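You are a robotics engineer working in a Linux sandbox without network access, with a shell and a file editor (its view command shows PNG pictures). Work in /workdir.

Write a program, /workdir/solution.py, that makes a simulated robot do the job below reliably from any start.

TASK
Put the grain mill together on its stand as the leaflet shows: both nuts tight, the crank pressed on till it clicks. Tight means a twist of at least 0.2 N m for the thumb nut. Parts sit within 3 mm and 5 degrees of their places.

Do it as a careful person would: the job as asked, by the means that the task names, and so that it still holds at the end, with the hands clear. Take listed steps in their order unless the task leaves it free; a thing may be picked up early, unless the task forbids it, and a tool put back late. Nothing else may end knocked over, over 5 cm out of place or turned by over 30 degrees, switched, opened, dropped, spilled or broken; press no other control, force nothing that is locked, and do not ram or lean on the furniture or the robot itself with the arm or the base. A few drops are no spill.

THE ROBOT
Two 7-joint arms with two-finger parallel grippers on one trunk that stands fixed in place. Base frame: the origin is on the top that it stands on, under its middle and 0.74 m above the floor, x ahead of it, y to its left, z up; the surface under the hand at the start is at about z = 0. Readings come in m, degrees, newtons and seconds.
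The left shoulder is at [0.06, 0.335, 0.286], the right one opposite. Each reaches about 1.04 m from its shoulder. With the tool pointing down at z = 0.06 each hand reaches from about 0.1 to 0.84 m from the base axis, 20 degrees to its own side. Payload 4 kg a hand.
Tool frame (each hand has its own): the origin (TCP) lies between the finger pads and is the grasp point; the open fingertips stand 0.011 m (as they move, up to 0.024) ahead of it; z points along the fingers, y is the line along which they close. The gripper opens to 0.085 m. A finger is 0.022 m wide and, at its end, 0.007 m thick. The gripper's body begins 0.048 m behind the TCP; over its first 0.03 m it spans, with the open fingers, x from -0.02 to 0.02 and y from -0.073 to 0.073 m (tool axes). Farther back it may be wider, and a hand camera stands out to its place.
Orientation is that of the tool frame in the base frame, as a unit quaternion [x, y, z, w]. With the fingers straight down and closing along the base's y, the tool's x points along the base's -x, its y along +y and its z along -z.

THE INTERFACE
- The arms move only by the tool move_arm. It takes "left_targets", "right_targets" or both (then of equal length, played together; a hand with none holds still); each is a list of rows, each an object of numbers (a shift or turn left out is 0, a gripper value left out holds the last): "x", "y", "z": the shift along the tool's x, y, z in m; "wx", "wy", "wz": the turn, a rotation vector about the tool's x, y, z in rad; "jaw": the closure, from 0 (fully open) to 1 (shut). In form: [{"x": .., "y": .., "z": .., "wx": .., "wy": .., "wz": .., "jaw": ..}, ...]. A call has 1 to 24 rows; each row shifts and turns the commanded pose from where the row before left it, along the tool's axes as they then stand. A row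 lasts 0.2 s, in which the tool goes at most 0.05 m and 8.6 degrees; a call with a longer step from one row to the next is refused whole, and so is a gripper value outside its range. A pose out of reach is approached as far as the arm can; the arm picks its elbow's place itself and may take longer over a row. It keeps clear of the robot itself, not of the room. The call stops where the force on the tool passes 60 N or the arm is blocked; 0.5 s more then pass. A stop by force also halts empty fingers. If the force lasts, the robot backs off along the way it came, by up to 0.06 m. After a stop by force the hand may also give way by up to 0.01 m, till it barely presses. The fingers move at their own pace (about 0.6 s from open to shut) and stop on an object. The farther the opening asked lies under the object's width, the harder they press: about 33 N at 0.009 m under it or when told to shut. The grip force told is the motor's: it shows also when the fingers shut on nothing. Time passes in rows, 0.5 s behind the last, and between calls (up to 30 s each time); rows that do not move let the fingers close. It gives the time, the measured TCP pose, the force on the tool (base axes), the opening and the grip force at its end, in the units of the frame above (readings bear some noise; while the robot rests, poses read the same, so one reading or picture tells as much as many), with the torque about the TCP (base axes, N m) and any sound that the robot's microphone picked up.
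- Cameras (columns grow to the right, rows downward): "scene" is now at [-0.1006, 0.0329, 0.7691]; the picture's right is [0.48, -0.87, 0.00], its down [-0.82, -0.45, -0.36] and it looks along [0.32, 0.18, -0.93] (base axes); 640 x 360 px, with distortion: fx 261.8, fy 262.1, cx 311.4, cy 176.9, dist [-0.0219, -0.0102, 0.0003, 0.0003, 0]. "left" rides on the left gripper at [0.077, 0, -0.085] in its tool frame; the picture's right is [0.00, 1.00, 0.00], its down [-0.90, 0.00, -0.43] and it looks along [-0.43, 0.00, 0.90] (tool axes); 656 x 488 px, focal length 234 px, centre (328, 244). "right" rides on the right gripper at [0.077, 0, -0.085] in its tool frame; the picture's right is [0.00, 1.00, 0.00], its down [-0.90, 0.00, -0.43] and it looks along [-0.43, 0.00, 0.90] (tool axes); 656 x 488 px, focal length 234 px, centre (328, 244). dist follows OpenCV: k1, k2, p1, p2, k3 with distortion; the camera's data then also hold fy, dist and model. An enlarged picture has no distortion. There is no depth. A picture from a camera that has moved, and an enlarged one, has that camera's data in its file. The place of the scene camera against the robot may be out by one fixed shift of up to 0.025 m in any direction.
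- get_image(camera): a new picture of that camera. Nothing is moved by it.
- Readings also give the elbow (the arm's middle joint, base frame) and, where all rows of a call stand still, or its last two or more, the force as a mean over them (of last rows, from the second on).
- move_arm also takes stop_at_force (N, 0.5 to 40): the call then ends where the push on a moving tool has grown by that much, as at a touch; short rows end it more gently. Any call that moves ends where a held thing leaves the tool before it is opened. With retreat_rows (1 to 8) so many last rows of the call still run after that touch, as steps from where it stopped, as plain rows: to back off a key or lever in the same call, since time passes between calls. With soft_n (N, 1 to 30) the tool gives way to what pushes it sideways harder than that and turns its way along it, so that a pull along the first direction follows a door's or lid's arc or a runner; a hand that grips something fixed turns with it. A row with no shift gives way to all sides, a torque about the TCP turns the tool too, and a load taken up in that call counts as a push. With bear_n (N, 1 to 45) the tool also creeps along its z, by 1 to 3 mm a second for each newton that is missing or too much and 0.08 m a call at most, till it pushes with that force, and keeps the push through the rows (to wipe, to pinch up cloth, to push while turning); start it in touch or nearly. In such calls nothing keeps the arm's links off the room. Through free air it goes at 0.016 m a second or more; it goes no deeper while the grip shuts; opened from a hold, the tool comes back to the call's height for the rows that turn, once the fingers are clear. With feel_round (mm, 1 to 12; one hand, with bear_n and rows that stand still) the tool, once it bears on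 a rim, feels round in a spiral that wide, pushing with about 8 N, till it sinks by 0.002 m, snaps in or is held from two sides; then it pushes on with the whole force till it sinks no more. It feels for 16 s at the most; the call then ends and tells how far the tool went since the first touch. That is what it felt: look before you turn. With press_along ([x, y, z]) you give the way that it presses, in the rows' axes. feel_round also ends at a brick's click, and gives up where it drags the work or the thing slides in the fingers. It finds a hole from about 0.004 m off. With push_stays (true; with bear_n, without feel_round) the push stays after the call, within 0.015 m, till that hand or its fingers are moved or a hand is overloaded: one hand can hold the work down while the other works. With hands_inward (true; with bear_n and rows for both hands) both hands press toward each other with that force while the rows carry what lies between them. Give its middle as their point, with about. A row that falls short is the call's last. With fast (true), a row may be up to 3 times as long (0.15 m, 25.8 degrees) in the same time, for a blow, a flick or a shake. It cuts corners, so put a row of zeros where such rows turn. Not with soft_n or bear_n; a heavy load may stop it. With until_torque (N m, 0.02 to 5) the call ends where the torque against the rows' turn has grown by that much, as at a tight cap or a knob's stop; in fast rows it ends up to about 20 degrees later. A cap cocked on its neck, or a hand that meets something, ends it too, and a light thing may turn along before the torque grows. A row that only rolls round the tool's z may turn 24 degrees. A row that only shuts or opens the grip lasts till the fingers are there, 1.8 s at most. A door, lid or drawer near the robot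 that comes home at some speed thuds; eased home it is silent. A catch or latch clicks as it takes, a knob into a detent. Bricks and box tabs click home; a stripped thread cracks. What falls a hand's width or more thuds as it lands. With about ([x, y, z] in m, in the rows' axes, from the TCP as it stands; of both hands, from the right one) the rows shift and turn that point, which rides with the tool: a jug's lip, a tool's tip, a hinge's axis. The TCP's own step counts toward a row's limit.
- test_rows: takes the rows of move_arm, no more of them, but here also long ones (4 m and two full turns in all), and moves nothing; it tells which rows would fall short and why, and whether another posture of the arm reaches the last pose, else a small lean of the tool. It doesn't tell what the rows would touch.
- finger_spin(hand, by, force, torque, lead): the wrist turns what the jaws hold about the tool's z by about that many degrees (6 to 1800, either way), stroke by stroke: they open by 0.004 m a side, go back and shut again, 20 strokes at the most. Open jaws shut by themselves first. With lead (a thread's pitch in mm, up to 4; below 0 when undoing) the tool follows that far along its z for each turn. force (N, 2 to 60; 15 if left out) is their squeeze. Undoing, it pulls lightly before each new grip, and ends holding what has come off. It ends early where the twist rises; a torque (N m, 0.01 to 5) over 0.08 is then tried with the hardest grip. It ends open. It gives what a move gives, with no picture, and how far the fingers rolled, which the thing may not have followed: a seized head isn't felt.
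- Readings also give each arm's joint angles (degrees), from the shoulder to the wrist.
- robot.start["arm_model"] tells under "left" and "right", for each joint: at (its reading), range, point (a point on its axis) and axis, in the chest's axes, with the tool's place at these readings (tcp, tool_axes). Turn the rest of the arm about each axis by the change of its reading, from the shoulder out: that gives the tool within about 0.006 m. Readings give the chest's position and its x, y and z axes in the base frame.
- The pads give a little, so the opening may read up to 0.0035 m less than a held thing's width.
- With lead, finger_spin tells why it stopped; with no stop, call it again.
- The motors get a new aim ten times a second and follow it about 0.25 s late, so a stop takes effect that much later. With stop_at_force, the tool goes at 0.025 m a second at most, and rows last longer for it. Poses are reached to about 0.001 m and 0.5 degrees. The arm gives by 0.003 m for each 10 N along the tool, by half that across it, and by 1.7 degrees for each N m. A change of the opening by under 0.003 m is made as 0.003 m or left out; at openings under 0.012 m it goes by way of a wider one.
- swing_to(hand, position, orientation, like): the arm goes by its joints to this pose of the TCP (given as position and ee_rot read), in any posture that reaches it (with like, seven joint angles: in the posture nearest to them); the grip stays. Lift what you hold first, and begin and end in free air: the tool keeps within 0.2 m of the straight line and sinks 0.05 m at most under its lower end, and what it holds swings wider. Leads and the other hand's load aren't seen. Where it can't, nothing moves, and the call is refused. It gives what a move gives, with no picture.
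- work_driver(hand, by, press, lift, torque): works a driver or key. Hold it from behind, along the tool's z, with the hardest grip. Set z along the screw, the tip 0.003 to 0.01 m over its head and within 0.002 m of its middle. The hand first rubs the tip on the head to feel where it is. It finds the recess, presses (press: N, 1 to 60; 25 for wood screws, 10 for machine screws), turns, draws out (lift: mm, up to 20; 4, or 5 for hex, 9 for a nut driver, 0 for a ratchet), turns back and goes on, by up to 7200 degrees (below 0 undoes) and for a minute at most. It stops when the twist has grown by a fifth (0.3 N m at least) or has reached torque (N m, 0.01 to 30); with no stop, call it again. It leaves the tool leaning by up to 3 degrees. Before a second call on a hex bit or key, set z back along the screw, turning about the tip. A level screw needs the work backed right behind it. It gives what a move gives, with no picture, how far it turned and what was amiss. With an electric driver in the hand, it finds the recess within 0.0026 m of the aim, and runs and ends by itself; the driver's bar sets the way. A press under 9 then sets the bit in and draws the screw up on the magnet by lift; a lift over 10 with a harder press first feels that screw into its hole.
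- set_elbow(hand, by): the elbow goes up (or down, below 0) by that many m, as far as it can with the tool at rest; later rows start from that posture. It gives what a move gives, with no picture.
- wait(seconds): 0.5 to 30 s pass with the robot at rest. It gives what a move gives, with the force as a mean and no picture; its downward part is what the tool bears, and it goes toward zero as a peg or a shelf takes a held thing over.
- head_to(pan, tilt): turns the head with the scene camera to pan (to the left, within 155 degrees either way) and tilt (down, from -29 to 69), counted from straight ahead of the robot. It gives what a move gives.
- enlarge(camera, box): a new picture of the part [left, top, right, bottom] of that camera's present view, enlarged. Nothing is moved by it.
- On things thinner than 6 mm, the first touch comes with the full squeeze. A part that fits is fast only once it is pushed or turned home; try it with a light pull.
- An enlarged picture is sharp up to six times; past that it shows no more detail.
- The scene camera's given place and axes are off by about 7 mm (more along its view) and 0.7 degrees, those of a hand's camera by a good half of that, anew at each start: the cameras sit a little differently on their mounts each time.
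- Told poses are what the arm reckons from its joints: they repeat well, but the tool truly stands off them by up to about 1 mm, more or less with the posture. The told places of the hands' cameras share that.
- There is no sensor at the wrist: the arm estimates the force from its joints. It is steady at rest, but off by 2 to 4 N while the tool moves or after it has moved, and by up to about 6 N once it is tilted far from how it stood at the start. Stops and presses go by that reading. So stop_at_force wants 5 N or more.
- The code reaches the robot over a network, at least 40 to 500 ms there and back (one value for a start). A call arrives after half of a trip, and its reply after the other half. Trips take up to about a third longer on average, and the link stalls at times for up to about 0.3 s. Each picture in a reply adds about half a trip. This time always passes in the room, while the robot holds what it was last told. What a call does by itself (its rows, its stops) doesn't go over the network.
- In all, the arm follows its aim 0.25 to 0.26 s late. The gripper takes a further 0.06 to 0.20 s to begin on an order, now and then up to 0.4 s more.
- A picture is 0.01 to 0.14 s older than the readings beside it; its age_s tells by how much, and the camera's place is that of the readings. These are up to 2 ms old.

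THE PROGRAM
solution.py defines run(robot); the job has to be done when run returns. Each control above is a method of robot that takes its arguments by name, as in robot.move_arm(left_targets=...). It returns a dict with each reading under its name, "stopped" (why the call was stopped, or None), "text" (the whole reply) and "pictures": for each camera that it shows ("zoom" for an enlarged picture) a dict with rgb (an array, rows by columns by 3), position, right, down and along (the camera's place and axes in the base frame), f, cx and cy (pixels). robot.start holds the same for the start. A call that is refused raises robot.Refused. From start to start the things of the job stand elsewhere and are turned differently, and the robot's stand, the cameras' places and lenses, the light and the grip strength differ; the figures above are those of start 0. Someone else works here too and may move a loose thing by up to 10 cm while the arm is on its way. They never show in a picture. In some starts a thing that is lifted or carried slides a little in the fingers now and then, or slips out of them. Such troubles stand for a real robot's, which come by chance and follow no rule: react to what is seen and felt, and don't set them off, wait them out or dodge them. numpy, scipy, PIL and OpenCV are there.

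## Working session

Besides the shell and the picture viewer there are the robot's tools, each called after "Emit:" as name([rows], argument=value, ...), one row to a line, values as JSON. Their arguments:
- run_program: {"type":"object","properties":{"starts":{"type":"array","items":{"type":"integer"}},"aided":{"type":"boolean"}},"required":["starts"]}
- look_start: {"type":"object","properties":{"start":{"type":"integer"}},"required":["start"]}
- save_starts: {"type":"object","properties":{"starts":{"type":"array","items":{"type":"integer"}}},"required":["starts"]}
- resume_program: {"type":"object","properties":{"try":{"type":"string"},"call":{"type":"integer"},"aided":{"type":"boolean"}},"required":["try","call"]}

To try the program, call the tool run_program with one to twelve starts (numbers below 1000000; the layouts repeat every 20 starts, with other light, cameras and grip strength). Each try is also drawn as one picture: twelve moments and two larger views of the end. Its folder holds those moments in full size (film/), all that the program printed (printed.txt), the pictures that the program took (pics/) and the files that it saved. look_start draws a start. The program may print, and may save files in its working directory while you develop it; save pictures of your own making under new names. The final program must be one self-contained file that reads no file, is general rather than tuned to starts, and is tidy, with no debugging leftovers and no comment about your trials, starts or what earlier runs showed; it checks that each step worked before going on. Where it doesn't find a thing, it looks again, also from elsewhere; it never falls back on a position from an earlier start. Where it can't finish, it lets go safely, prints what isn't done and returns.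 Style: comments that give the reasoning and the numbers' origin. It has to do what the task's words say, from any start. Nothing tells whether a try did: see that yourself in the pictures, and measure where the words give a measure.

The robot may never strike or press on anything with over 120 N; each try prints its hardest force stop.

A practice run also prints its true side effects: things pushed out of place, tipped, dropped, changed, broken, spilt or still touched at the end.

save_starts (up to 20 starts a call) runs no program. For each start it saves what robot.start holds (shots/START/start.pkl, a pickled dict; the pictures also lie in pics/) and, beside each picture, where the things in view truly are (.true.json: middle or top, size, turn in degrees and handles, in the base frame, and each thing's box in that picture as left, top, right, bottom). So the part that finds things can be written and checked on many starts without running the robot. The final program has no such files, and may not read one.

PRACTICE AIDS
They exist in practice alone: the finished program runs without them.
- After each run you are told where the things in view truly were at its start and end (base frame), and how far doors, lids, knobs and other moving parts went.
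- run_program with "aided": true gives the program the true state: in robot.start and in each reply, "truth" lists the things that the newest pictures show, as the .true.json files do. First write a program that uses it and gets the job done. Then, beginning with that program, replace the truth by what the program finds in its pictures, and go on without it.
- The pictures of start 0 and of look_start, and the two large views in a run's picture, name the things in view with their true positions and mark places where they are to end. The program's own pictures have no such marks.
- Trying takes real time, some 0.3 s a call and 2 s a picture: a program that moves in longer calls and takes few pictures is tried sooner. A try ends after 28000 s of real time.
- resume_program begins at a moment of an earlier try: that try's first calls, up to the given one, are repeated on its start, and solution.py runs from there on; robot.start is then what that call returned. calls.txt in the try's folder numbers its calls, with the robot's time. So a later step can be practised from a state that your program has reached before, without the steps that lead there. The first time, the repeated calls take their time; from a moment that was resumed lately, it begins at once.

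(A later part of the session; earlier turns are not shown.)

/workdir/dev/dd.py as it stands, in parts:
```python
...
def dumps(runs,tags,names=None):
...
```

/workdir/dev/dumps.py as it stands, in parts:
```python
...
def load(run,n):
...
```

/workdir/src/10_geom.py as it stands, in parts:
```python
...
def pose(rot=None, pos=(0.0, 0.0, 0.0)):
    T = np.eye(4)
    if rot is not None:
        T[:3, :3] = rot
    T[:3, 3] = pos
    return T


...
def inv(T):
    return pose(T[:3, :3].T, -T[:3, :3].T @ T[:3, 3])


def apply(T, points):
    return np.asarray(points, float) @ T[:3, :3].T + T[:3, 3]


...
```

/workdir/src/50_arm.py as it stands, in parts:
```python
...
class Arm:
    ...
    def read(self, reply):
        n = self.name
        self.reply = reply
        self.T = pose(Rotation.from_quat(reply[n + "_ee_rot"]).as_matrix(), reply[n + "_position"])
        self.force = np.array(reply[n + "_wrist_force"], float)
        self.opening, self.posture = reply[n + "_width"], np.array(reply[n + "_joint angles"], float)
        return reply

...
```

View /workdir/start0/pics/000_scene.png

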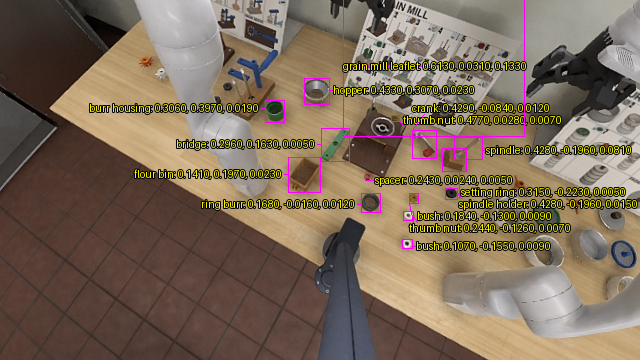

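```bash
cd /workdir && ls runs/002_start0/pics | head -40; ls runs/003_start0/pics | head; cat dev/e1.py | head -40; cat dev/dumps.py dev/dv.py dev/m_parts.py; cat dev/truth.py
```

```text
000_left.json
000_left.png
000_right.json
000_right.png
000_scene.json
000_scene.png
003_left.json
003_left.png
004_zoom.json
004_zoom.png
005_zoom.json
005_zoom.png
006_zoom.json
006_zoom.png
007_zoom.json
007_zoom.png
009_zoom.json
009_zoom.png
010_zoom.json
010_zoom.png
011_zoom.json
011_zoom.png
012_zoom.json
012_zoom.png
013_zoom.json
013_zoom.png
014_zoom.json
014_zoom.png
015_zoom.json
015_zoom.png
016_zoom.json
016_zoom.png
020_scene.json
020_scene.png
021_zoom.json
021_zoom.png
000_left.json
000_left.png
000_right.json
000_right.png
000_scene.json
000_scene.png
003_zoom.json
003_zoom.png
004_zoom.json
004_zoom.png
def run(robot):
    L = Arm(robot, 'left'); R = Arm(robot, 'right')
    R.go([0.35, -0.4, 0.36], DOWN)
    # camera facing the leaflet
    d = L.go([0.46, 0.03, 0.29], ry(-22) @ DOWN)
    print(d['text']); print(d['pictures'].keys())
    d = robot.get_image(camera='left'); print(d['text'])
    for j in range(3):
        for i in range(4):
            d = robot.enlarge(camera='left', box=[110 + i * 110, 20 + j * 90, 110 + i * 110 + 130, 20 + j * 90 + 100])
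    print(d['text'], {k: (v if k != 'rgb' else v.shape) for k, v in d['pictures']['zoom'].items()})
    d = robot.head_to(pan=0, tilt=50)
    L.go([0.35, 0.4, 0.36], DOWN)
    d = robot.get_image(camera='scene')
    d = robot.enlarge(camera='scene', box=[220, 100, 400, 260])
exec(open('/workdir/dev/dv.py').read())
def load(run,n):
    d=pickle.load(open(glob.glob(f'/workdir/runs/{run}*/v{int(n):03d}.pkl')[0] if n is not None else run,'rb'))
    pic=dict(d['pic']); pic['rgb']=cv2.imdecode(pic['rgb'],1)
    v=View(pic,None,d['bench']); v.T=d['camT']
    if d['tool'] is not None: v.covers=[(fingers(d['opening']),d['tool'])]
    d['view']=v; d['name']=d['shape']
    d['shape']=globals()[d['shape']] if d['shape'] else (LOADED_HOLDER.shape if d['tag']=='judge' else Shape(*POSTS))
    d['others']=[(globals()[s],T) for s,T in d['others']]
    return d
def draw(d,plain=False):
    v=d['view']; im=(255*(v.rgb/255.)**0.7).astype(np.uint8)
    if not plain:
        tr=Trace(v,d['shape'],d['T'],2,d['others'],spacing=9); o,w=tr.match()
        for p,oo,ww in zip(tr.at,o,w):
            cv2.circle(im,tuple(np.round(p*4).astype(int)),7,(0,255,0) if abs(oo)<1.3 and ww>0.3 else (255,0,255),-1,cv2.LINE_AA,2)
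    return im
if __name__=='__main__':
    ims=[];L=[];run=None
    for a in sys.argv[1:]:
        if '_' in a: run=a+'/' if False else a; continue
        d=pickle.load(open(f'/workdir/runs/{run}/v{int(a.rstrip("p")):03d}.pkl','rb')); d=load(f'/workdir/runs/{run}/v{int(a.rstrip("p")):03d}.pkl',None)
        ims.append(draw(d,a.endswith('p'))); L.append(f"{run[-7:]} {a} {d['tag']} {d['score']:.2f}")
    n=len(ims); grid(ims,min(n,3 if n<=6 else 4),cell=(440,330) if n<=6 else (340,253),rot=False,labels=L)
import glob, json, pickle, sys, os, time
ROOT='/workdir/'
def load_src(upto='99'):
    return ''.join(open(f).read() for f in sorted(glob.glob(ROOT+'src/*.py')) if os.path.basename(f)[:2]<=upto)
exec(compile(load_src(os.environ.get('UPTO','89')),'src','exec'))
np.set_printoptions(precision=4,suppress=True,linewidth=200)
from PIL import Image
def loadpic(path):
    d=json.load(open(path[:-4]+'.json'))
    for k in ('position','right','down','along'): d[k]=np.array(d[k])
    d['rgb']=np.array(Image.open(path).convert('RGB'))
    return d
def overlay(view, things, k=2, gamma=0.7, crop=None):
    im=cv2.resize((255*(view.rgb/255.)**gamma).astype(np.uint8),None,fx=k,fy=k,interpolation=cv2.INTER_CUBIC)
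    pts=[]
    for shape,T in things:
        tr=Trace(view,shape,T,2,others=[t for t in things if t[0] is not shape or t[1] is not T],spacing=5)
        o,w=tr.match()
        for p,oo,ww in zip(tr.at,o,w):
            col=(0,255,0) if abs(oo)<1 and ww>0.3 else (255,0,255)
            cv2.circle(im,tuple(np.round(((p+.5)*k-.5)*4).astype(int)),4,col,-1,cv2.LINE_AA,2)
        pts.append(tr.at)
    if crop:
        p=np.vstack(pts)*k
        if len(p):
            lo=np.maximum(p.min(0)-20,0).astype(int);hi=(p.max(0)+20).astype(int)
            im=im[lo[1]:hi[1],lo[0]:hi[0]]
    return im
def grid(ims,cols,out='/tmp/m.png',cell=None,rot=True,labels=None):
    if cell:
        ims=[cv2.resize(i,None,fx=min(cell[0]/i.shape[1],cell[1]/i.shape[0]),fy=min(cell[0]/i.shape[1],cell[1]/i.shape[0]),interpolation=cv2.INTER_AREA) for i in ims]
    h=max(i.shape[0] for i in ims);w=max(i.shape[1] for i in ims)
    W=np.zeros((h*((len(ims)+cols-1)//cols),w*cols,3),np.uint8)
    for n,i in enumerate(ims):
        i=np.ascontiguousarray(i[::-1,::-1] if rot else i)
        if labels: cv2.putText(i,str(labels[n]),(3,13),0,0.45,(255,255,0),1,cv2.LINE_AA)
        W[n//cols*h:n//cols*h+i.shape[0],n%cols*w:n%cols*w+i.shape[1]]=i
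    cv2.imwrite(out,W[...,::-1])

def fit_dims(make, dims, views, Ts, free, cam_prior=(0.001,0.004), reaches=(8,5,3,2,2), groups=None, others=(), verbose=True, T0=None):
    """free dims + per-view object pose correction (in the camera frame)."""
    dims=dict(dims); corr=[np.zeros(6) for _ in views]
    Ts=[T.copy() for T in Ts]; T0=T0 or [T.copy() for T in Ts]
    groups=list(range(len(views))) if groups is None else groups
    Ts=[Ts[groups.index(g)] for g in groups]
    for reach in reaches:
        sh=make(**dims); data=[]
        for v,T in zip(views,Ts):
            tr=Trace(v,sh,T,reach,others,spacing=5); o,w=tr.match()
            step=5/v.scale(apply(T,sh.middle)); eye=apply(inv(T),v.eye)
            base=sh.edges(eye,step)[0]; D=[]
            for k in free:
                for eps in (1e-5,-1e-5):
                    d2=dict(dims); d2[k]+=eps
                    p=make(**d2).edges(eye,step)[0]
                    if len(p)==len(base): break
                D.append(((p-base)/eps)[tr.keep])
            data.append((tr,o,w,np.array(D).reshape(len(free),len(o),3)))
        nf=len(free); x=np.zeros(nf+6*(max(groups)+1))
        for it in range(6):
            H=np.zeros((len(x),len(x)));g=np.zeros(len(x)); allr=[]
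            for i,(v,T,(tr,o,w,D)) in enumerate(zip(views,Ts,data)):
                def res(y):
                    loc=tr.local+np.tensordot(y[:nf],D,1)
                    return ((v.project(apply(T@twist(y[nf:]),loc))-tr.at)*tr.normal).sum(1)-o
                idx=np.r_[np.arange(nf),nf+6*groups[i]+np.arange(6)]
                y=x[idx]; r=res(y)
                J=np.column_stack([(res(y+1e-6*e)-r)/1e-6 for e in np.eye(len(y))])
                c=max(reach/3,0.6); ww=w/(1+(r/c)**2)**2/ (0.5**2*6)
                H[np.ix_(idx,idx)]+=J.T@(J*ww[:,None]); g[idx]+=J.T@(ww*r)
                cur=inv(T0[i])@T@twist(y[nf:]); e=np.r_[cur[:3,3],log_rot(cur[:3,:3])]
                pw=1/np.repeat(cam_prior,3)**2 if len(cam_prior)==2 else 1/np.array(cam_prior)**2
                H[idx[nf:],idx[nf:]]+=pw; g[idx[nf:]]+=pw*e
                allr.append(r[w>0.4])
            H[np.arange(nf),np.arange(nf)]+=1/2.0**2; g[:nf]+=x[:nf]/2.0**2
            x-=np.linalg.solve(H,g)
        for k,d in zip(free,x[:nf]): dims[k]+=d
        Ts=[T@twist(x[nf+6*groups[i]:nf+6*groups[i]+6]) for i,T in enumerate(Ts)]
    sd=np.sqrt(np.diag(np.linalg.inv(H)))[:nf]
    if verbose:
        print(', '.join(f'{k}={dims[k]:.2f}(±{s:.2f})' for k,s in zip(free,sd)))
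        print('med res',[round(float(np.median(abs(r))),2) for r in allr])
    return dims,Ts
exec(open('/workdir/dev/dv.py').read())
import inspect
def hand_cover(w):
    w=w/MM; t=tip_ahead(w*MM)/MM; S=[]
    for s in (-1,1):
        S+= [Block((-11.5,s*(w/2-0.3),t-38),(11.5,s*(w/2+8),t+0.5),'f'),Block((-14,s*(w/2+1),t-70),(14,s*(w/2+33),t-36),'f'),Block((-8,s*w/2,t-40),(8,s*(w/2+14),t-6),'f')]
    S.append(Block((-20,-73,-100),(20,73,-47),'f'))
    return Shape(*S)
def bush(ro=11.6,rs=8.1,zs=8,ri=5.3,rc=6.8,zc=16.5,h=18,cs=0.8): return Shape(Lathe([(ri,0),(rs-cs,0),(rs,cs),(rs,zs),(ro,zs),(ro,h),(rc,h),(ri,zc)],'w'))
def nut(ro=12.8,rs=6,zs=4,ri=3,h=14): return Shape(Lathe([(ri,0),(rs,0),(rs,zs),(ro,zs),(ro,h),(ri,h)],'w'))
def spacer(ro=9.6,ri=5.3,rc=6.6,zc=7.7,h=9): return Shape(Lathe([(ri,0),(ro,0),(ro,h),(rc,h),(ri,zc)],'w'))
def ring(ro=25.3,ri=19.5,rc=21.5,zc=22,h=24): return Shape(Lathe([(ri,0),(ro,0),(ro,h),(rc,h),(ri,zc)],'w'))
def setr(ro=15.7,ri=5.8,h=10): return Shape(Lathe([(ri,0),(ro,0),(ro,h),(ri,h)],'w'))
def cone(ro=16.3,rt=10.3,ri=5.8,h=26): return Shape(Lathe([(ri,0),(ro,0),(rt,h),(ri,h)],'w'))
def housing(ro=29.7,ri=25.7,rc=27.3,zc=36.4,rl=21.5,zl=26,h=38): return Shape(Lathe([(rl,0),(ro,0),(ro,h),(rc,h),(ri,zc),(ri,zl),(rl,zl)],'w'))
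def hopper(ro=44,ri=40.3,zb=38,zi=38,rn=29.8,zn=18,rni=25.8,zni=18,h=46): return Shape(Lathe([(rni,0),(rn,0),(rn,zn),(ro,zb),(ro,h),(ri,h),(ri,zi),(rni,zni)],'w'))
def spindle(r=5,rc=9,z0=16,z1=21,h=134,c=1.5,cb=1): return Shape(Lathe([(0,0),(r-cb,0),(r,cb),(r,z0),(rc,z0),(rc,z1),(r,z1),(r,h-c),(r-c,h),(0,h)],'w'))
def bridge(l=64,w=13,h=10,y=52,r=3.6,rm=8.5):
    return Shape(Block((-l,-w,0),(l,w,h),'g'),*[Lathe([(rr,h+.01),(rr+.01,h+.01)],'g',at=(x,0,0),rims=[0],walls=False) for x,rr in((-y,r),(0,rm),(y,r))])
def crank(rh=11,hh=18,rs=5.3,b0=1,b1=6,bw=8,bl=81,k=72,kr0=7,kr=12,kz=22,kr2=11,kz2=32,kt=6,h=37,rsc=7):
    return Shape(Lathe([(0,14),(rs,14),(rs,1.5),(rsc,0),(rh,0),(rh,hh),(0,hh)],'s'),Block((8,-bw,b0),(bl,bw,b1),'s'),Lathe([(0,b1),(kr0,b1),(kr,kz),(kr2,kz2),(kt,h),(0,h)],'r',at=(k,0,0),rims=[4]))
def binn(l=42,w=30,h=46,t=4,kr=8,kz=28,kl=16):
    return Shape(Block((-l,-w,0),(l,w,4),'b',rims=lambda x,y,z:z<1),Block((-l,-w,0),(l,-w+t,h),'b',rims=lambda x,y,z:z>h-1 and abs(x)<1 or abs(y)>w-1 and 1<z<h-1),Block((-l,w,0),(l,w-t,h),'b',rims=lambda x,y,z:z>h-1 and abs(x)<1 or abs(y)>w-1 and 1<z<h-1),
      Block((-l,-w,0),(-l+t,w,h),'b',rims=lambda x,y,z:z>h-1 and abs(y)<1),Block((l,-w,0),(l-t,w,h),'b',rims=lambda x,y,z:z>h-1 and abs(y)<1))
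ML=twist(np.array([-0.0051,-0.0017,0.0065,-0.0035,0.0011,-0.0035]))
log=pickle.load(open('runs/007_start0/log.pkl','rb')); D={e['tag']:e for e in log}
P3='runs/003_start0/pics/'
J={'bush':(bush,(0.184,-0.13,0),['047'],'right'),'nut':(nut,(0.244,-0.126,0),['023'],'right'),'spacer':(spacer,(0.243,0.024,0),['022','050'],None),'ring':(ring,(0.168,-0.016,0),['049'],'right'),
'set':(setr,(0.315,-0.223,0),[],'right'),'cone':(cone,(0.466,0.107,0),['031'],None),'housing':(housing,(0.306,0.397,0),['035','040'],'left'),'hopper':(hopper,(0.433,0.307,0),['034','041'],'left'),
'spindle':(spindle,(0.428,-0.196,0.014),['056','057','060','021'],'right'),'bridge':(bridge,(0.296,0.163,0),['024','036'],'left'),'crank':(crank,None,['032','052','061'],'right'),'bin':(binn,(0.149,0.1965,0),['039'],'right')}
ims=[];labs=[]
for name in sys.argv[1:]:
    make,p,ex,hold=J[name]
    dims={k:float(q.default) for k,q in inspect.signature(make).parameters.items()}; sh=make(**dims)
    T=shift(*p) if p else None
    if name=='bridge': T=T@turn('z',-6)
    if name=='bin': T=T@turn('z',-4)
    if name=='crank': T=shift(0.429,-0.084,0.012)@turn('z',-120)@turn('x',88)@shift(-0.0365,0,-0.0185)
    V=[];Ts=[]
    for n in ex:
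        V.append(View(loadpic(P3+n+'_zoom.png'),ML if n<'045' else None)); Ts.append(T)
    tags=[name+' table'] if name!='spacer' else []
    if hold and name!='bin': tags+=[name+' side0',name+' side-22']+([name+' held'] if name not in('spindle','crank') else [])
    for t in tags:
        e=D[t]; v=View(e['pic'],ML if e['hand']=='left' else None); V.append(v)
        Tt=T
        if 'table' not in t:
            Tt=e['T'][hold]@inv(D[name+' gripped']['T'][hold])@T
            if name=='crank': Tt=Tt
        Ts.append(Tt); v.hand=(hand_cover(e['w'][hold or 'left']),e['T'][hold or 'left'])
    T2=[]
    for v,T_ in zip(V,Ts):
        a,s=slide(v,sh,T_,0.012,along=v.T[:3,2])
        if hasattr(v,'hand'): v.covers=[(v.hand[0],a@inv(T_)@v.hand[1])]
        a,s=fit([v],sh,a,(.006,.006,.006,1.5,1.5,1.5),0.001); T2.append(a)
    keep={'bush':'h','nut':'h','spacer':'h','ring':'h','set':'h','cone':'h','housing':'h','hopper':'ro','spindle':'h','bridge':'l','crank':'h','bin':'w'}[name]
    print(name)
    d,T3=fit_dims(make,dims,V,T2,[k for k in dims if k!=keep and not(name=='bin' and k[0]=='k')],cam_prior=(0.003,0.015),reaches=(8,6,4,3,2,2))
    for v,t in list(zip(V,T3))[:5]: ims.append(overlay(v,[(make(**d),t)],k=1,crop=True)); labs.append(name)
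grid(ims,7,cell=(270,230),labels=labs)
import json,glob,numpy as np
def truth(s):
    out={}
    for f in sorted(glob.glob(f'/workdir/shots/{s}/pics/*.true.json')):
        for t in json.load(open(f))['things']:
            out[(t['name'],tuple(t['centre']))]=t
    return list(out.values())
if __name__=='__main__':
    for s in range(20):
        T=truth(s); L=[t for t in T if 'leaflet' in t['name']]
        l=L[0] if L else None
        ys=[t['centre'][1] for t in T if 'leaflet' not in t['name']]; xs=[t['centre'][0] for t in T if 'leaflet' not in t['name']]
        g=lambda n:[(t['yaw'],t['tilt']) for t in T if t['name']==n]
        print(s,len(T),l and (l['centre'][:2],l['yaw']),'x',min(xs),max(xs),'y',min(ys),max(ys),'bin',g('flour bin'),'bridge',g('bridge'),'crank',g('crank'))
```

```bash
cd /workdir && python3 -c "
import cv2,numpy as np
P=['004','005','006','007','009','010','011','012','013','014','015','016']
import glob
ims=[cv2.imread(f'runs/002_start0/pics/{p}_zoom.png') for p in P]
print([i.shape for i in ims][:2])
im=cv2.imread('runs/002_start0/pics/003_left.png')
W=np.vstack([np.hstack([cv2.resize(i,(440,330),interpolation=cv2.INTER_AREA) for i in ims[r*4:r*4+4]]) for r in range(3)])
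cv2.imwrite('/tmp/m.png',W)
"; ls /tmp/*.png | head -30
```

```text
[(488, 656, 3), (488, 656, 3)]
/tmp/m.png
/tmp/m1.png
/tmp/m2.png
```

View /tmp/m.png

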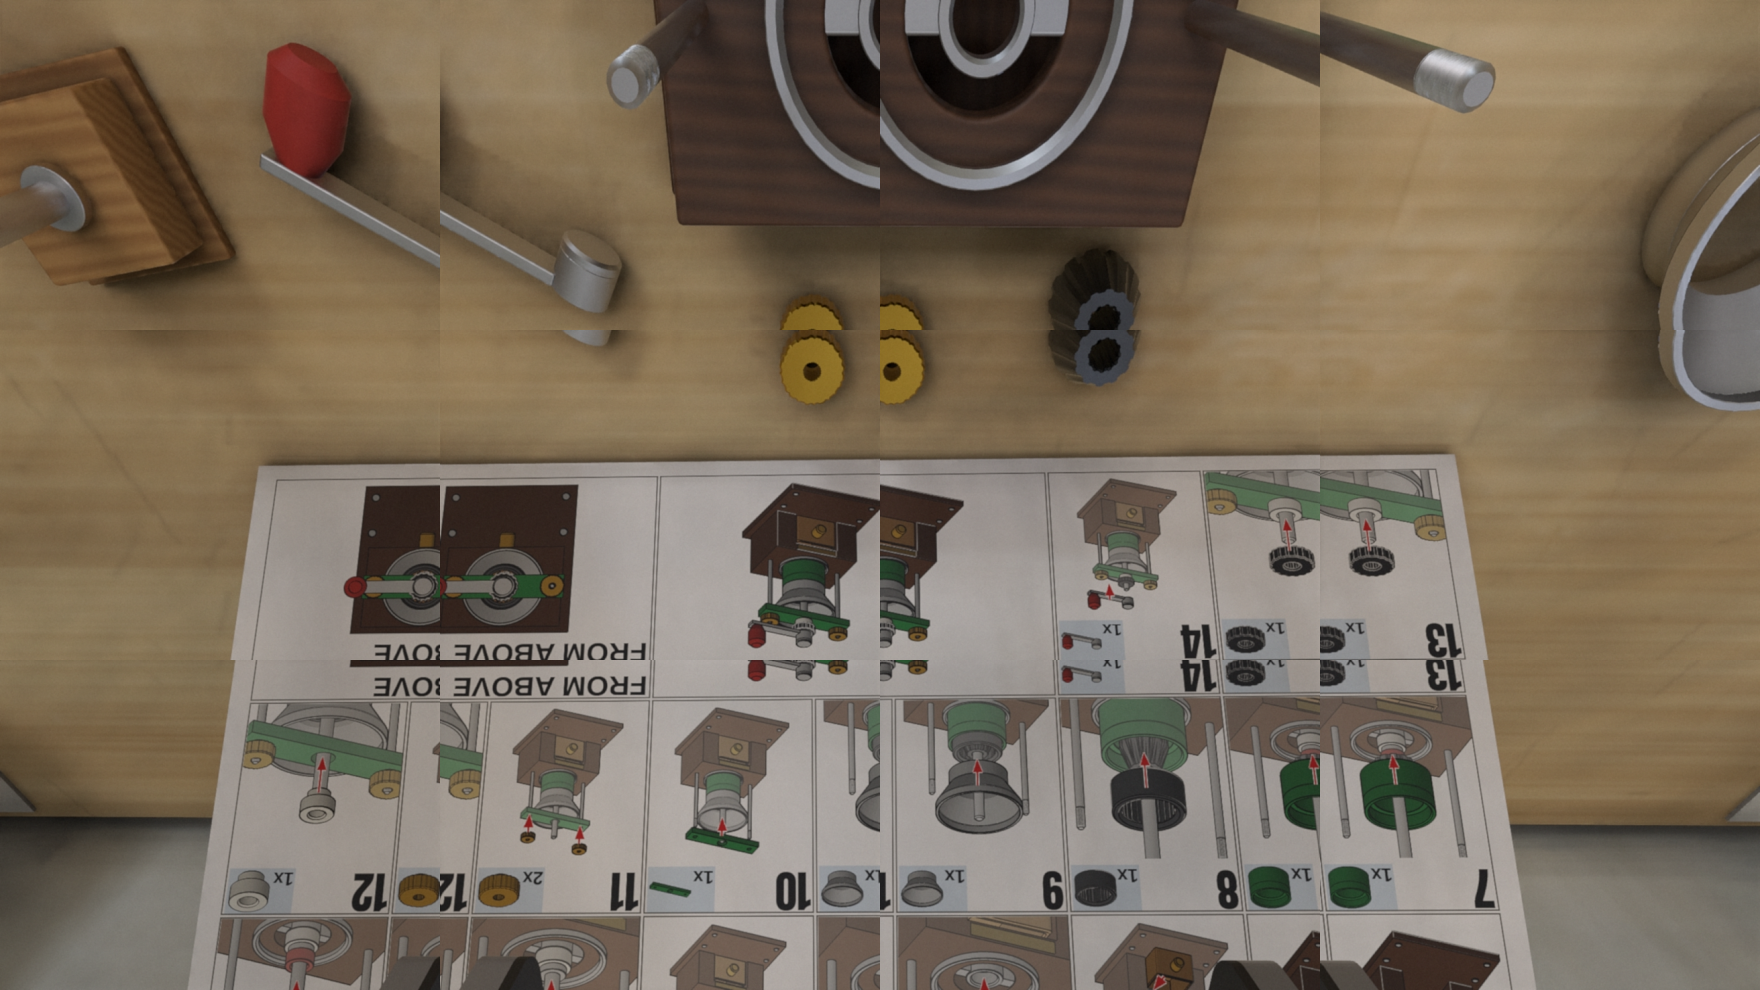

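```bash
cd /workdir && export OMP_NUM_THREADS=1 && cat > /tmp/a.py <<'E'
exec(open('/workdir/dev/dumps.py').read().split("if __name__")[0])
for run in ['016_start3','016_start5']:
  for f in sorted(glob.glob(f'/workdir/runs/{run}/v*.pkl'))[::7]:
    d=pickle.load(open(f,'rb')); p=d['pic']
    told=pose(Rotation.from_matrix(np.column_stack([p['right'],p['down'],p['along']])).as_matrix(),p['position'])
    c=inv(d['tool'])@told
    print(run[-1],f[-7:-4],d['tag'][:6],(d['tool'][:3,3]*1000).round(0),'cam-in-tool',(c[:3,3]*1000).round(1),'base off',((told[:3,3]-apply(d['tool'],(0.077,0,-0.085)))*1000).round(1),c[:3,2].round(4))
E
python3 /tmp/a.py; head -c 1500 runs/016_start3/calls.txt; sed -n '/left thumb/,$p' runs/016_start3/dev.txt | sed 's/{.truth.*//' | cut -c1-200 | head -50
```

```text
3 001 judge [149. 217. 307.] cam-in-tool [ 77.3   0.1 -85.3] base off [ 0.3 -0.2  0.3] [-0.4309  0.0005  0.9024]
3 008 judge [331. 160. 293.] cam-in-tool [ 77.    0.3 -85.2] base off [ 0.2 -0.1  0.2] [-0.4312  0.0004  0.9023]
3 015 judge [ 427. -158.  397.] cam-in-tool [ 76.9   0.6 -85. ] base off [ 0.2 -0.6 -0. ] [-0.4305 -0.0016  0.9026]
3 022 gauge [379.  51. 232.] cam-in-tool [ 77.2   0.2 -85.1] base off [0.3 0.  0.1] [-0.4309 -0.0001  0.9024]
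3 029 gauge [349.  63. 236.] cam-in-tool [ 77.5   0.1 -84.8] base off [ 0.4 -0.3  0.2] [-0.431   0.001   0.9024]
3 036 gauge [336.  52. 233.] cam-in-tool [ 77.8   0.5 -84.7] base off [ 0.8 -0.5  0.4] [-0.4309  0.0013  0.9024]
3 043 gauge [364.  51. 296.] cam-in-tool [ 77.4   0.2 -84.8] base off [ 0.4 -0.2  0.1] [-0.4318  0.0008  0.902 ]
3 050 gauge [367.  51. 296.] cam-in-tool [ 77.6   0.4 -84.5] base off [ 0.8 -0.4  0.1] [-0.431   0.0004  0.9023]
3 057 gauge [340.  36. 323.] cam-in-tool [ 75.5   0.6 -83.4] base off [-1.1  1.2 -1.5] [-0.4303 -0.0013  0.9027]
3 064 gauge [379.  51. 286.] cam-in-tool [ 75.8   0.9 -83.4] base off [-0.9  1.2 -1.6] [-0.4308 -0.0009  0.9025]
3 071 gauge [379. 103. 289.] cam-in-tool [ 76.9   0.6 -85.3] base off [ 0.4 -0.5  0.3] [-0.4301 -0.0004  0.9028]
3 078 judge [289. 222.  53.] cam-in-tool [ 76.9   0.2 -85.2] base off [ 0.2 -0.2  0.2] [-0.4299 -0.0003  0.9029]
3 085 judge [ 328. -304.  296.] cam-in-tool [ 75.5   0.4 -83.9] base off [-0.6  1.1 -1.4] [-0.4303  0.0003  0.9027]
3 092 sight_ [359.  68. 248.] cam-in-tool [ 75.3  -0.2 -83.7] base off [-0.8  1.  -1.6] [-0.4305  0.0003  0.9026]
3 099 judge [135.  46. 285.] cam-in-tool [ 76.2   0.6 -85.2] base off [ 0.4 -0.9  0.2] [-0.4307 -0.0011  0.9025]
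5 001 judge [112. 189. 309.] cam-in-tool [ 77.1  -0.7 -85.1] base off [-0.2 -0.6  0.2] [-0.4293  0.0015  0.9031]
5 008 judge [458. 117. 293.] cam-in-tool [ 77.7  -0.5 -83.6] base off [ 0.7  0.5 -1.4] [-0.4308  0.0005  0.9025]
5 015 judge [ 335. -242.  399.] cam-in-tool [ 76.9  -1.3 -83.5] base off [ 1.3  0.2 -1.5] [-0.4315  0.0004  0.9021]
5 022 gauge [373.  54. 234.] cam-in-tool [ 77.1  -1.  -83.7] base off [ 1.   0.5 -1.2] [-0.4307 -0.0003  0.9025]
5 029 gauge [369.  55. 286.] cam-in-tool [ 76.7   0.4 -84.9] base off [-0.3 -0.4 -0.3] [-0.4303 -0.0002  0.9027]
5 036 gauge [368.  50. 285.] cam-in-tool [ 77.    0.5 -84.9] base off [ 0.1 -0.5 -0.1] [-0.4309 -0.001   0.9024]
5 043 judge [296. 342.  75.] cam-in-tool [ 76.9   0.1 -85.3] base off [-0.2 -0.2  0.2] [-0.4304 -0.0012  0.9026]
5 050 judge [190.  32.  62.] cam-in-tool [ 77.1   0.4 -84.9] base off [-0.1 -0.4  0. ] [-0.43   -0.0011  0.9029]
5 057 judge [279. 208.  84.] cam-in-tool [ 76.4  -0.3 -85. ] base off [-0.4 -0.6 -0. ] [-0.4307  0.0003  0.9025]
5 064 judge [400. 367.  49.] cam-in-tool [ 77.7   0.7 -83.9] base off [ 1.   0.2 -1.1] [-0.4308 -0.0003  0.9024]
5 071 sight_ [379.  76. 242.] cam-in-tool [ 76.3  -1.1 -83.9] base off [ 1.1  0.7 -1.1] [-0.4305  0.0018  0.9026]
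1 0.8 s move_arm
2 15.2 s swing_to
3 16.9 s swing_to
4 18.0 s wait
5 18.3 s enlarge
6 20.5 s swing_to
7 21.6 s wait
8 21.7 s enlarge
9 36.7 s swing_to
10 37.8 s wait
11 37.9 s enlarge
12 54.1 s swing_to
13 55.2 s wait
14 55.3 s enlarge
15 71.6 s swing_to
16 72.7 s wait
17 72.8 s enlarge
18 75.0 s swing_to
19 76.1 s wait
20 76.2 s enlarge
21 77.0 s move_arm
22 78.6 s swing_to
23 79.7 s wait
24 79.8 s enlarge
25 82.2 s swing_to
26 83.3 s wait
27 83.4 s enlarge
28 99.6 s swing_to
29 100.7 s wait
30 100.8 s enlarge
31 117.2 s swing_to
32 118.2 s wait
33 118.3 s enlarge
34 133.4 s swing_to
35 134.5 s wait
36 134.6 s enlarge
37 136.8 s swing_to
38 137.9 s wait
39 138.0 s enlarge
40 143.0 s swing_to
41 144.2 s wait
42 144.3 s enlarge
43 157.1 s swing_to
44 158.2 s wait
45 158.3 s enlarge
46 165.2 s swing_to
47 166.3 s wait
48 166.4 s enlarge
49 174.1 s swing_to
50 188.1 s swing_to
51 189.2 s wait
52 189.3 s enlarge
53 196.2 s swing_to
54 197.3 s wait
55 197.4 s enlarge
56 204.3 s swing_to
57 205.4 s wait
58 205.5 s enlarge
59 240.4 s swing_to
60 247.1 s swing_to
61 247.2 s test_rows
62 248.2 s move_arm
63 249.3 s wait
64 249.4 s enlarge
65 252.0 s move_arm
66 253.1 s wait
67 253.2 s enlarge
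68 254.1 s move_arm
69 255.2 s wait
70 256.0 s move_arm
71 257.8 s move_arm
72 259.4 s move_arm
73 261.0 s move_arm
74 263.4 s move_arm
75 266.0 s swing_to
76 266.1 s test_rows
77 267.2 s wait
78 267.3 s enlarge
79 269.2 s move_arm
80 271.2 s move_arm
81 272.3 s wait
82 272.4 s enlarge
83 272.6 s[ 58   205]  identify left thumb nut (array([357. , 211.6,   7. ]), 0)
[ 58   205]  identify right thumb nut (array([288.5, 224.4,   7. ]), 0)
[ 58   205]  identify spacer (array([220.2,  37.2,   4.5]), 0)
[ 58   205] stand [379.3  51.2   0.1] 0.03 ['[-0.1  0.5  9.9] [-0.3 -0.1 -0.5]', '[-0.9  0.4  1.2] [-0.   0.5 -0.1]']
[ 58   205] == flour bin
[ 58   205]  route right tilt 0 pick 0.9 place 3.2 
[ 64   249]    judge [ 0.6 -1.7  0.1] [ 0.   0.  -0.2] 0.36 v001  err [0.3 0.4 0. ] lean 0.0 true 0 yaw -99
[ 67   253]    judge [ 0.1 -0.3 -0.2] [ 0.  0. -0.] 0.41 v002  err [ 0.4  0.  -0.2] lean 0.0 true 0 yaw -99
[ 74   263]  taken, opening 60.0
[ 78   267]    fit gauge [ 0.1  0.  -0.2] [0.  0.8 0.6] 0.48 v003  err [ 0.3 -0.2 -0.3] lean 0.9 true 0 yaw -90
[ 78   267]    fit gauge [ 0.7  0.  -0.8] [0.  0.  0.5] 0.46 v004  err [ 0.6 -0.2 -1. ] lean 0.3 true 0 yaw -90
[ 82   272]    fit gauge [-0.4 -0.2  1. ] [0.  0.6 0. ] 0.46 v005  err [ 0.8  0.3 -1. ] lean 0.6 true 0 yaw -90
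[ 82   272]    fit gauge [-0.1 -0.2  0.4] [-0.  -0.  -0.2] 0.44 v006  err [ 0.9  0.4 -1.7] lean 0.2 true 0 yaw -90
[ 83   272]    fit sight_stand [ 1.4 -0.8 -1.2] [ 0. -0.  0.] 0.77 v007 
[ 87   279]      moved: off goal [ 0.9  0.1 -0.2] F [-1.   1.6 -0.2] 
[ 88   280]      moved: off goal [-0.3  0.3  0.4] F [-1.7  0.8  3.9] 
[ 94   290]      moved: off goal [ 0.1  0.2 -0.7] F [-0.7  1.2  1.1] 
[ 95   292]      moved: off goal [ 0.8  0.2 -0.1] F [ 0.6 -0.1  1. ] 
[ 96   295]    stop: stopped in row 10 (right hand): the force on the tool changed by as much as | F [-1.5  0.9  1.3] z 52.6 
[ 96   295]      moved: off goal [-13.    0.3  -0.6] F [-1.5  0.9  1.3] STOP
[ 97   296] == lower bush
[ 97   296]  route right tilt 0 pick 0.7 place 1.3 
[103   306]    judge [0.8 1.9 0.2] [0. 0. 0.] 0.71 v008  err [0.4 1.6 0.2] lean 0.0 true 0 yaw -37
[106   309]    judge [ 0.2 -0.2 -0.8] [0. 0. 0.] 0.45 v009  err [ 0.6  1.4 -0.6] lean 0.0 true 0 yaw -37
[113   319]  taken, opening 22.7
[117   321]    fit gauge [ 0.5 -0.5  0.5] [ 0.6 -0.5  0. ] 0.45 v010  err [ 1.8  0.5 -0.8] lean 0.7 true 0 yaw -58
[117   321]    fit gauge [ 0.4 -0.6  0.4] [ 0. -0. -0.] 0.44 v011  err [ 1.8  0.5 -0.8] lean 0.2 true 0 yaw -58
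[122   330]    fit gauge [-0.6 -0.7 -0.5] [-1.1  0.9 -0. ] 0.46 v012  err [ 0.7  0.9 -1.3] lean 1.5 true 0 yaw -58
[122   330]    fit gauge [-0.2 -0.1  0.1] [-0. -0. -0.] 0.47 v013  err [ 1.   1.2 -0.7] lean 0.2 true 0 yaw -58
[123   330]    fit sight_stand [ 1.9 -0.5 -0.9] [-0.   0.  -0.1] 0.64 v014 
[127   335]      moved: off goal [-0.2  0.   1.1] F [ 0.3 -0.1  4.4] 
[128   337]    stop: stopped in row 4 (right hand): the force on the tool changed by as much as  | F [0.9 0.8 2. ] z 102.4 
[128   337]      moved: off goal [0.4 0.7 6.2] F [0.9 0.8 2. ] STOP
[128   337]  lowered to 3.2
[129   347]    stop: stopped in row 10 (right hand): it sank and bears again, or is held from tw | F [1.4 0.7 0.9] z 100.6 {'the right tool went since the first touch': [-0.0002, -0.002, -0.0021], 'tr
[129   347]  pressed (20,) {'feel_round': 3} z 100.6 [1.4 0.7 0.9]
[132   351] == spindle
[132   351]  route right tilt 0 pick 0.6 place 1.0 
[137   357]    judge [ 0.4 -0.3 -0.2] [ 0.   0.  -0.2] 0.56 v015 
[137   357]    fit spot [-0.1 -0.  -0. ] [-0.   0.1 -0. ] 0.65 v016  err [ 1.4  0.3 -0.3] lean 0.1 true 0 yaw -94
[140   361]    judge [-0.3 -0.1 -0.8] [ 0.   0.  -0.1] 0.57 v017 
[140   361]    fit spot [-0.1  0.  -0. ] [ 0.  0. -0.] 0.71 v018  err [ 1.1  0.2 -1.1] lean 0.0 true 0 yaw -94
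[147   370]  taken, opening 10.0
[151   374]    fit gauge [ 0.4 -0.4  0.2] [-0.  0.  0.] 0.67 v019  err [ 1.1 -0.1 -1.5] lean 0.1 true 0 yaw -69
[151   374]    fit gauge [ 0.4 -0.4  0.1] [ 0. -0. -0.] 0.67 v020  err [ 1.  -0.1 -1.6] lean 0.1 true 0 yaw -69
[156   382]    fit gauge [0.3 0.5 1.2] [-0.2  0.2  0. ] 0.59 v021  err [ 1.   0.7 -0.5] lean 0.2 true 0 yaw -69
[156   382]    fit gauge [0.2 0.3 0.3] [ 0. -0. -0.] 0.58 v022  err [ 0.7  0.3 -1.4] lean 0.1 true 0 yaw -69
[157   382]    fit sight_stand [ 1.9 -0.2 -0.3] [-0.   0.  -0.1] 0.70 v023 
[161   387]      moved: off goal [ 0.3 -0.5  0.1] F [-0.6  0.3  0.4] 
[162   389]      moved: off goal [ 0.6 -0.   4.1] F [-1.9 -0.8  7.8] 
```

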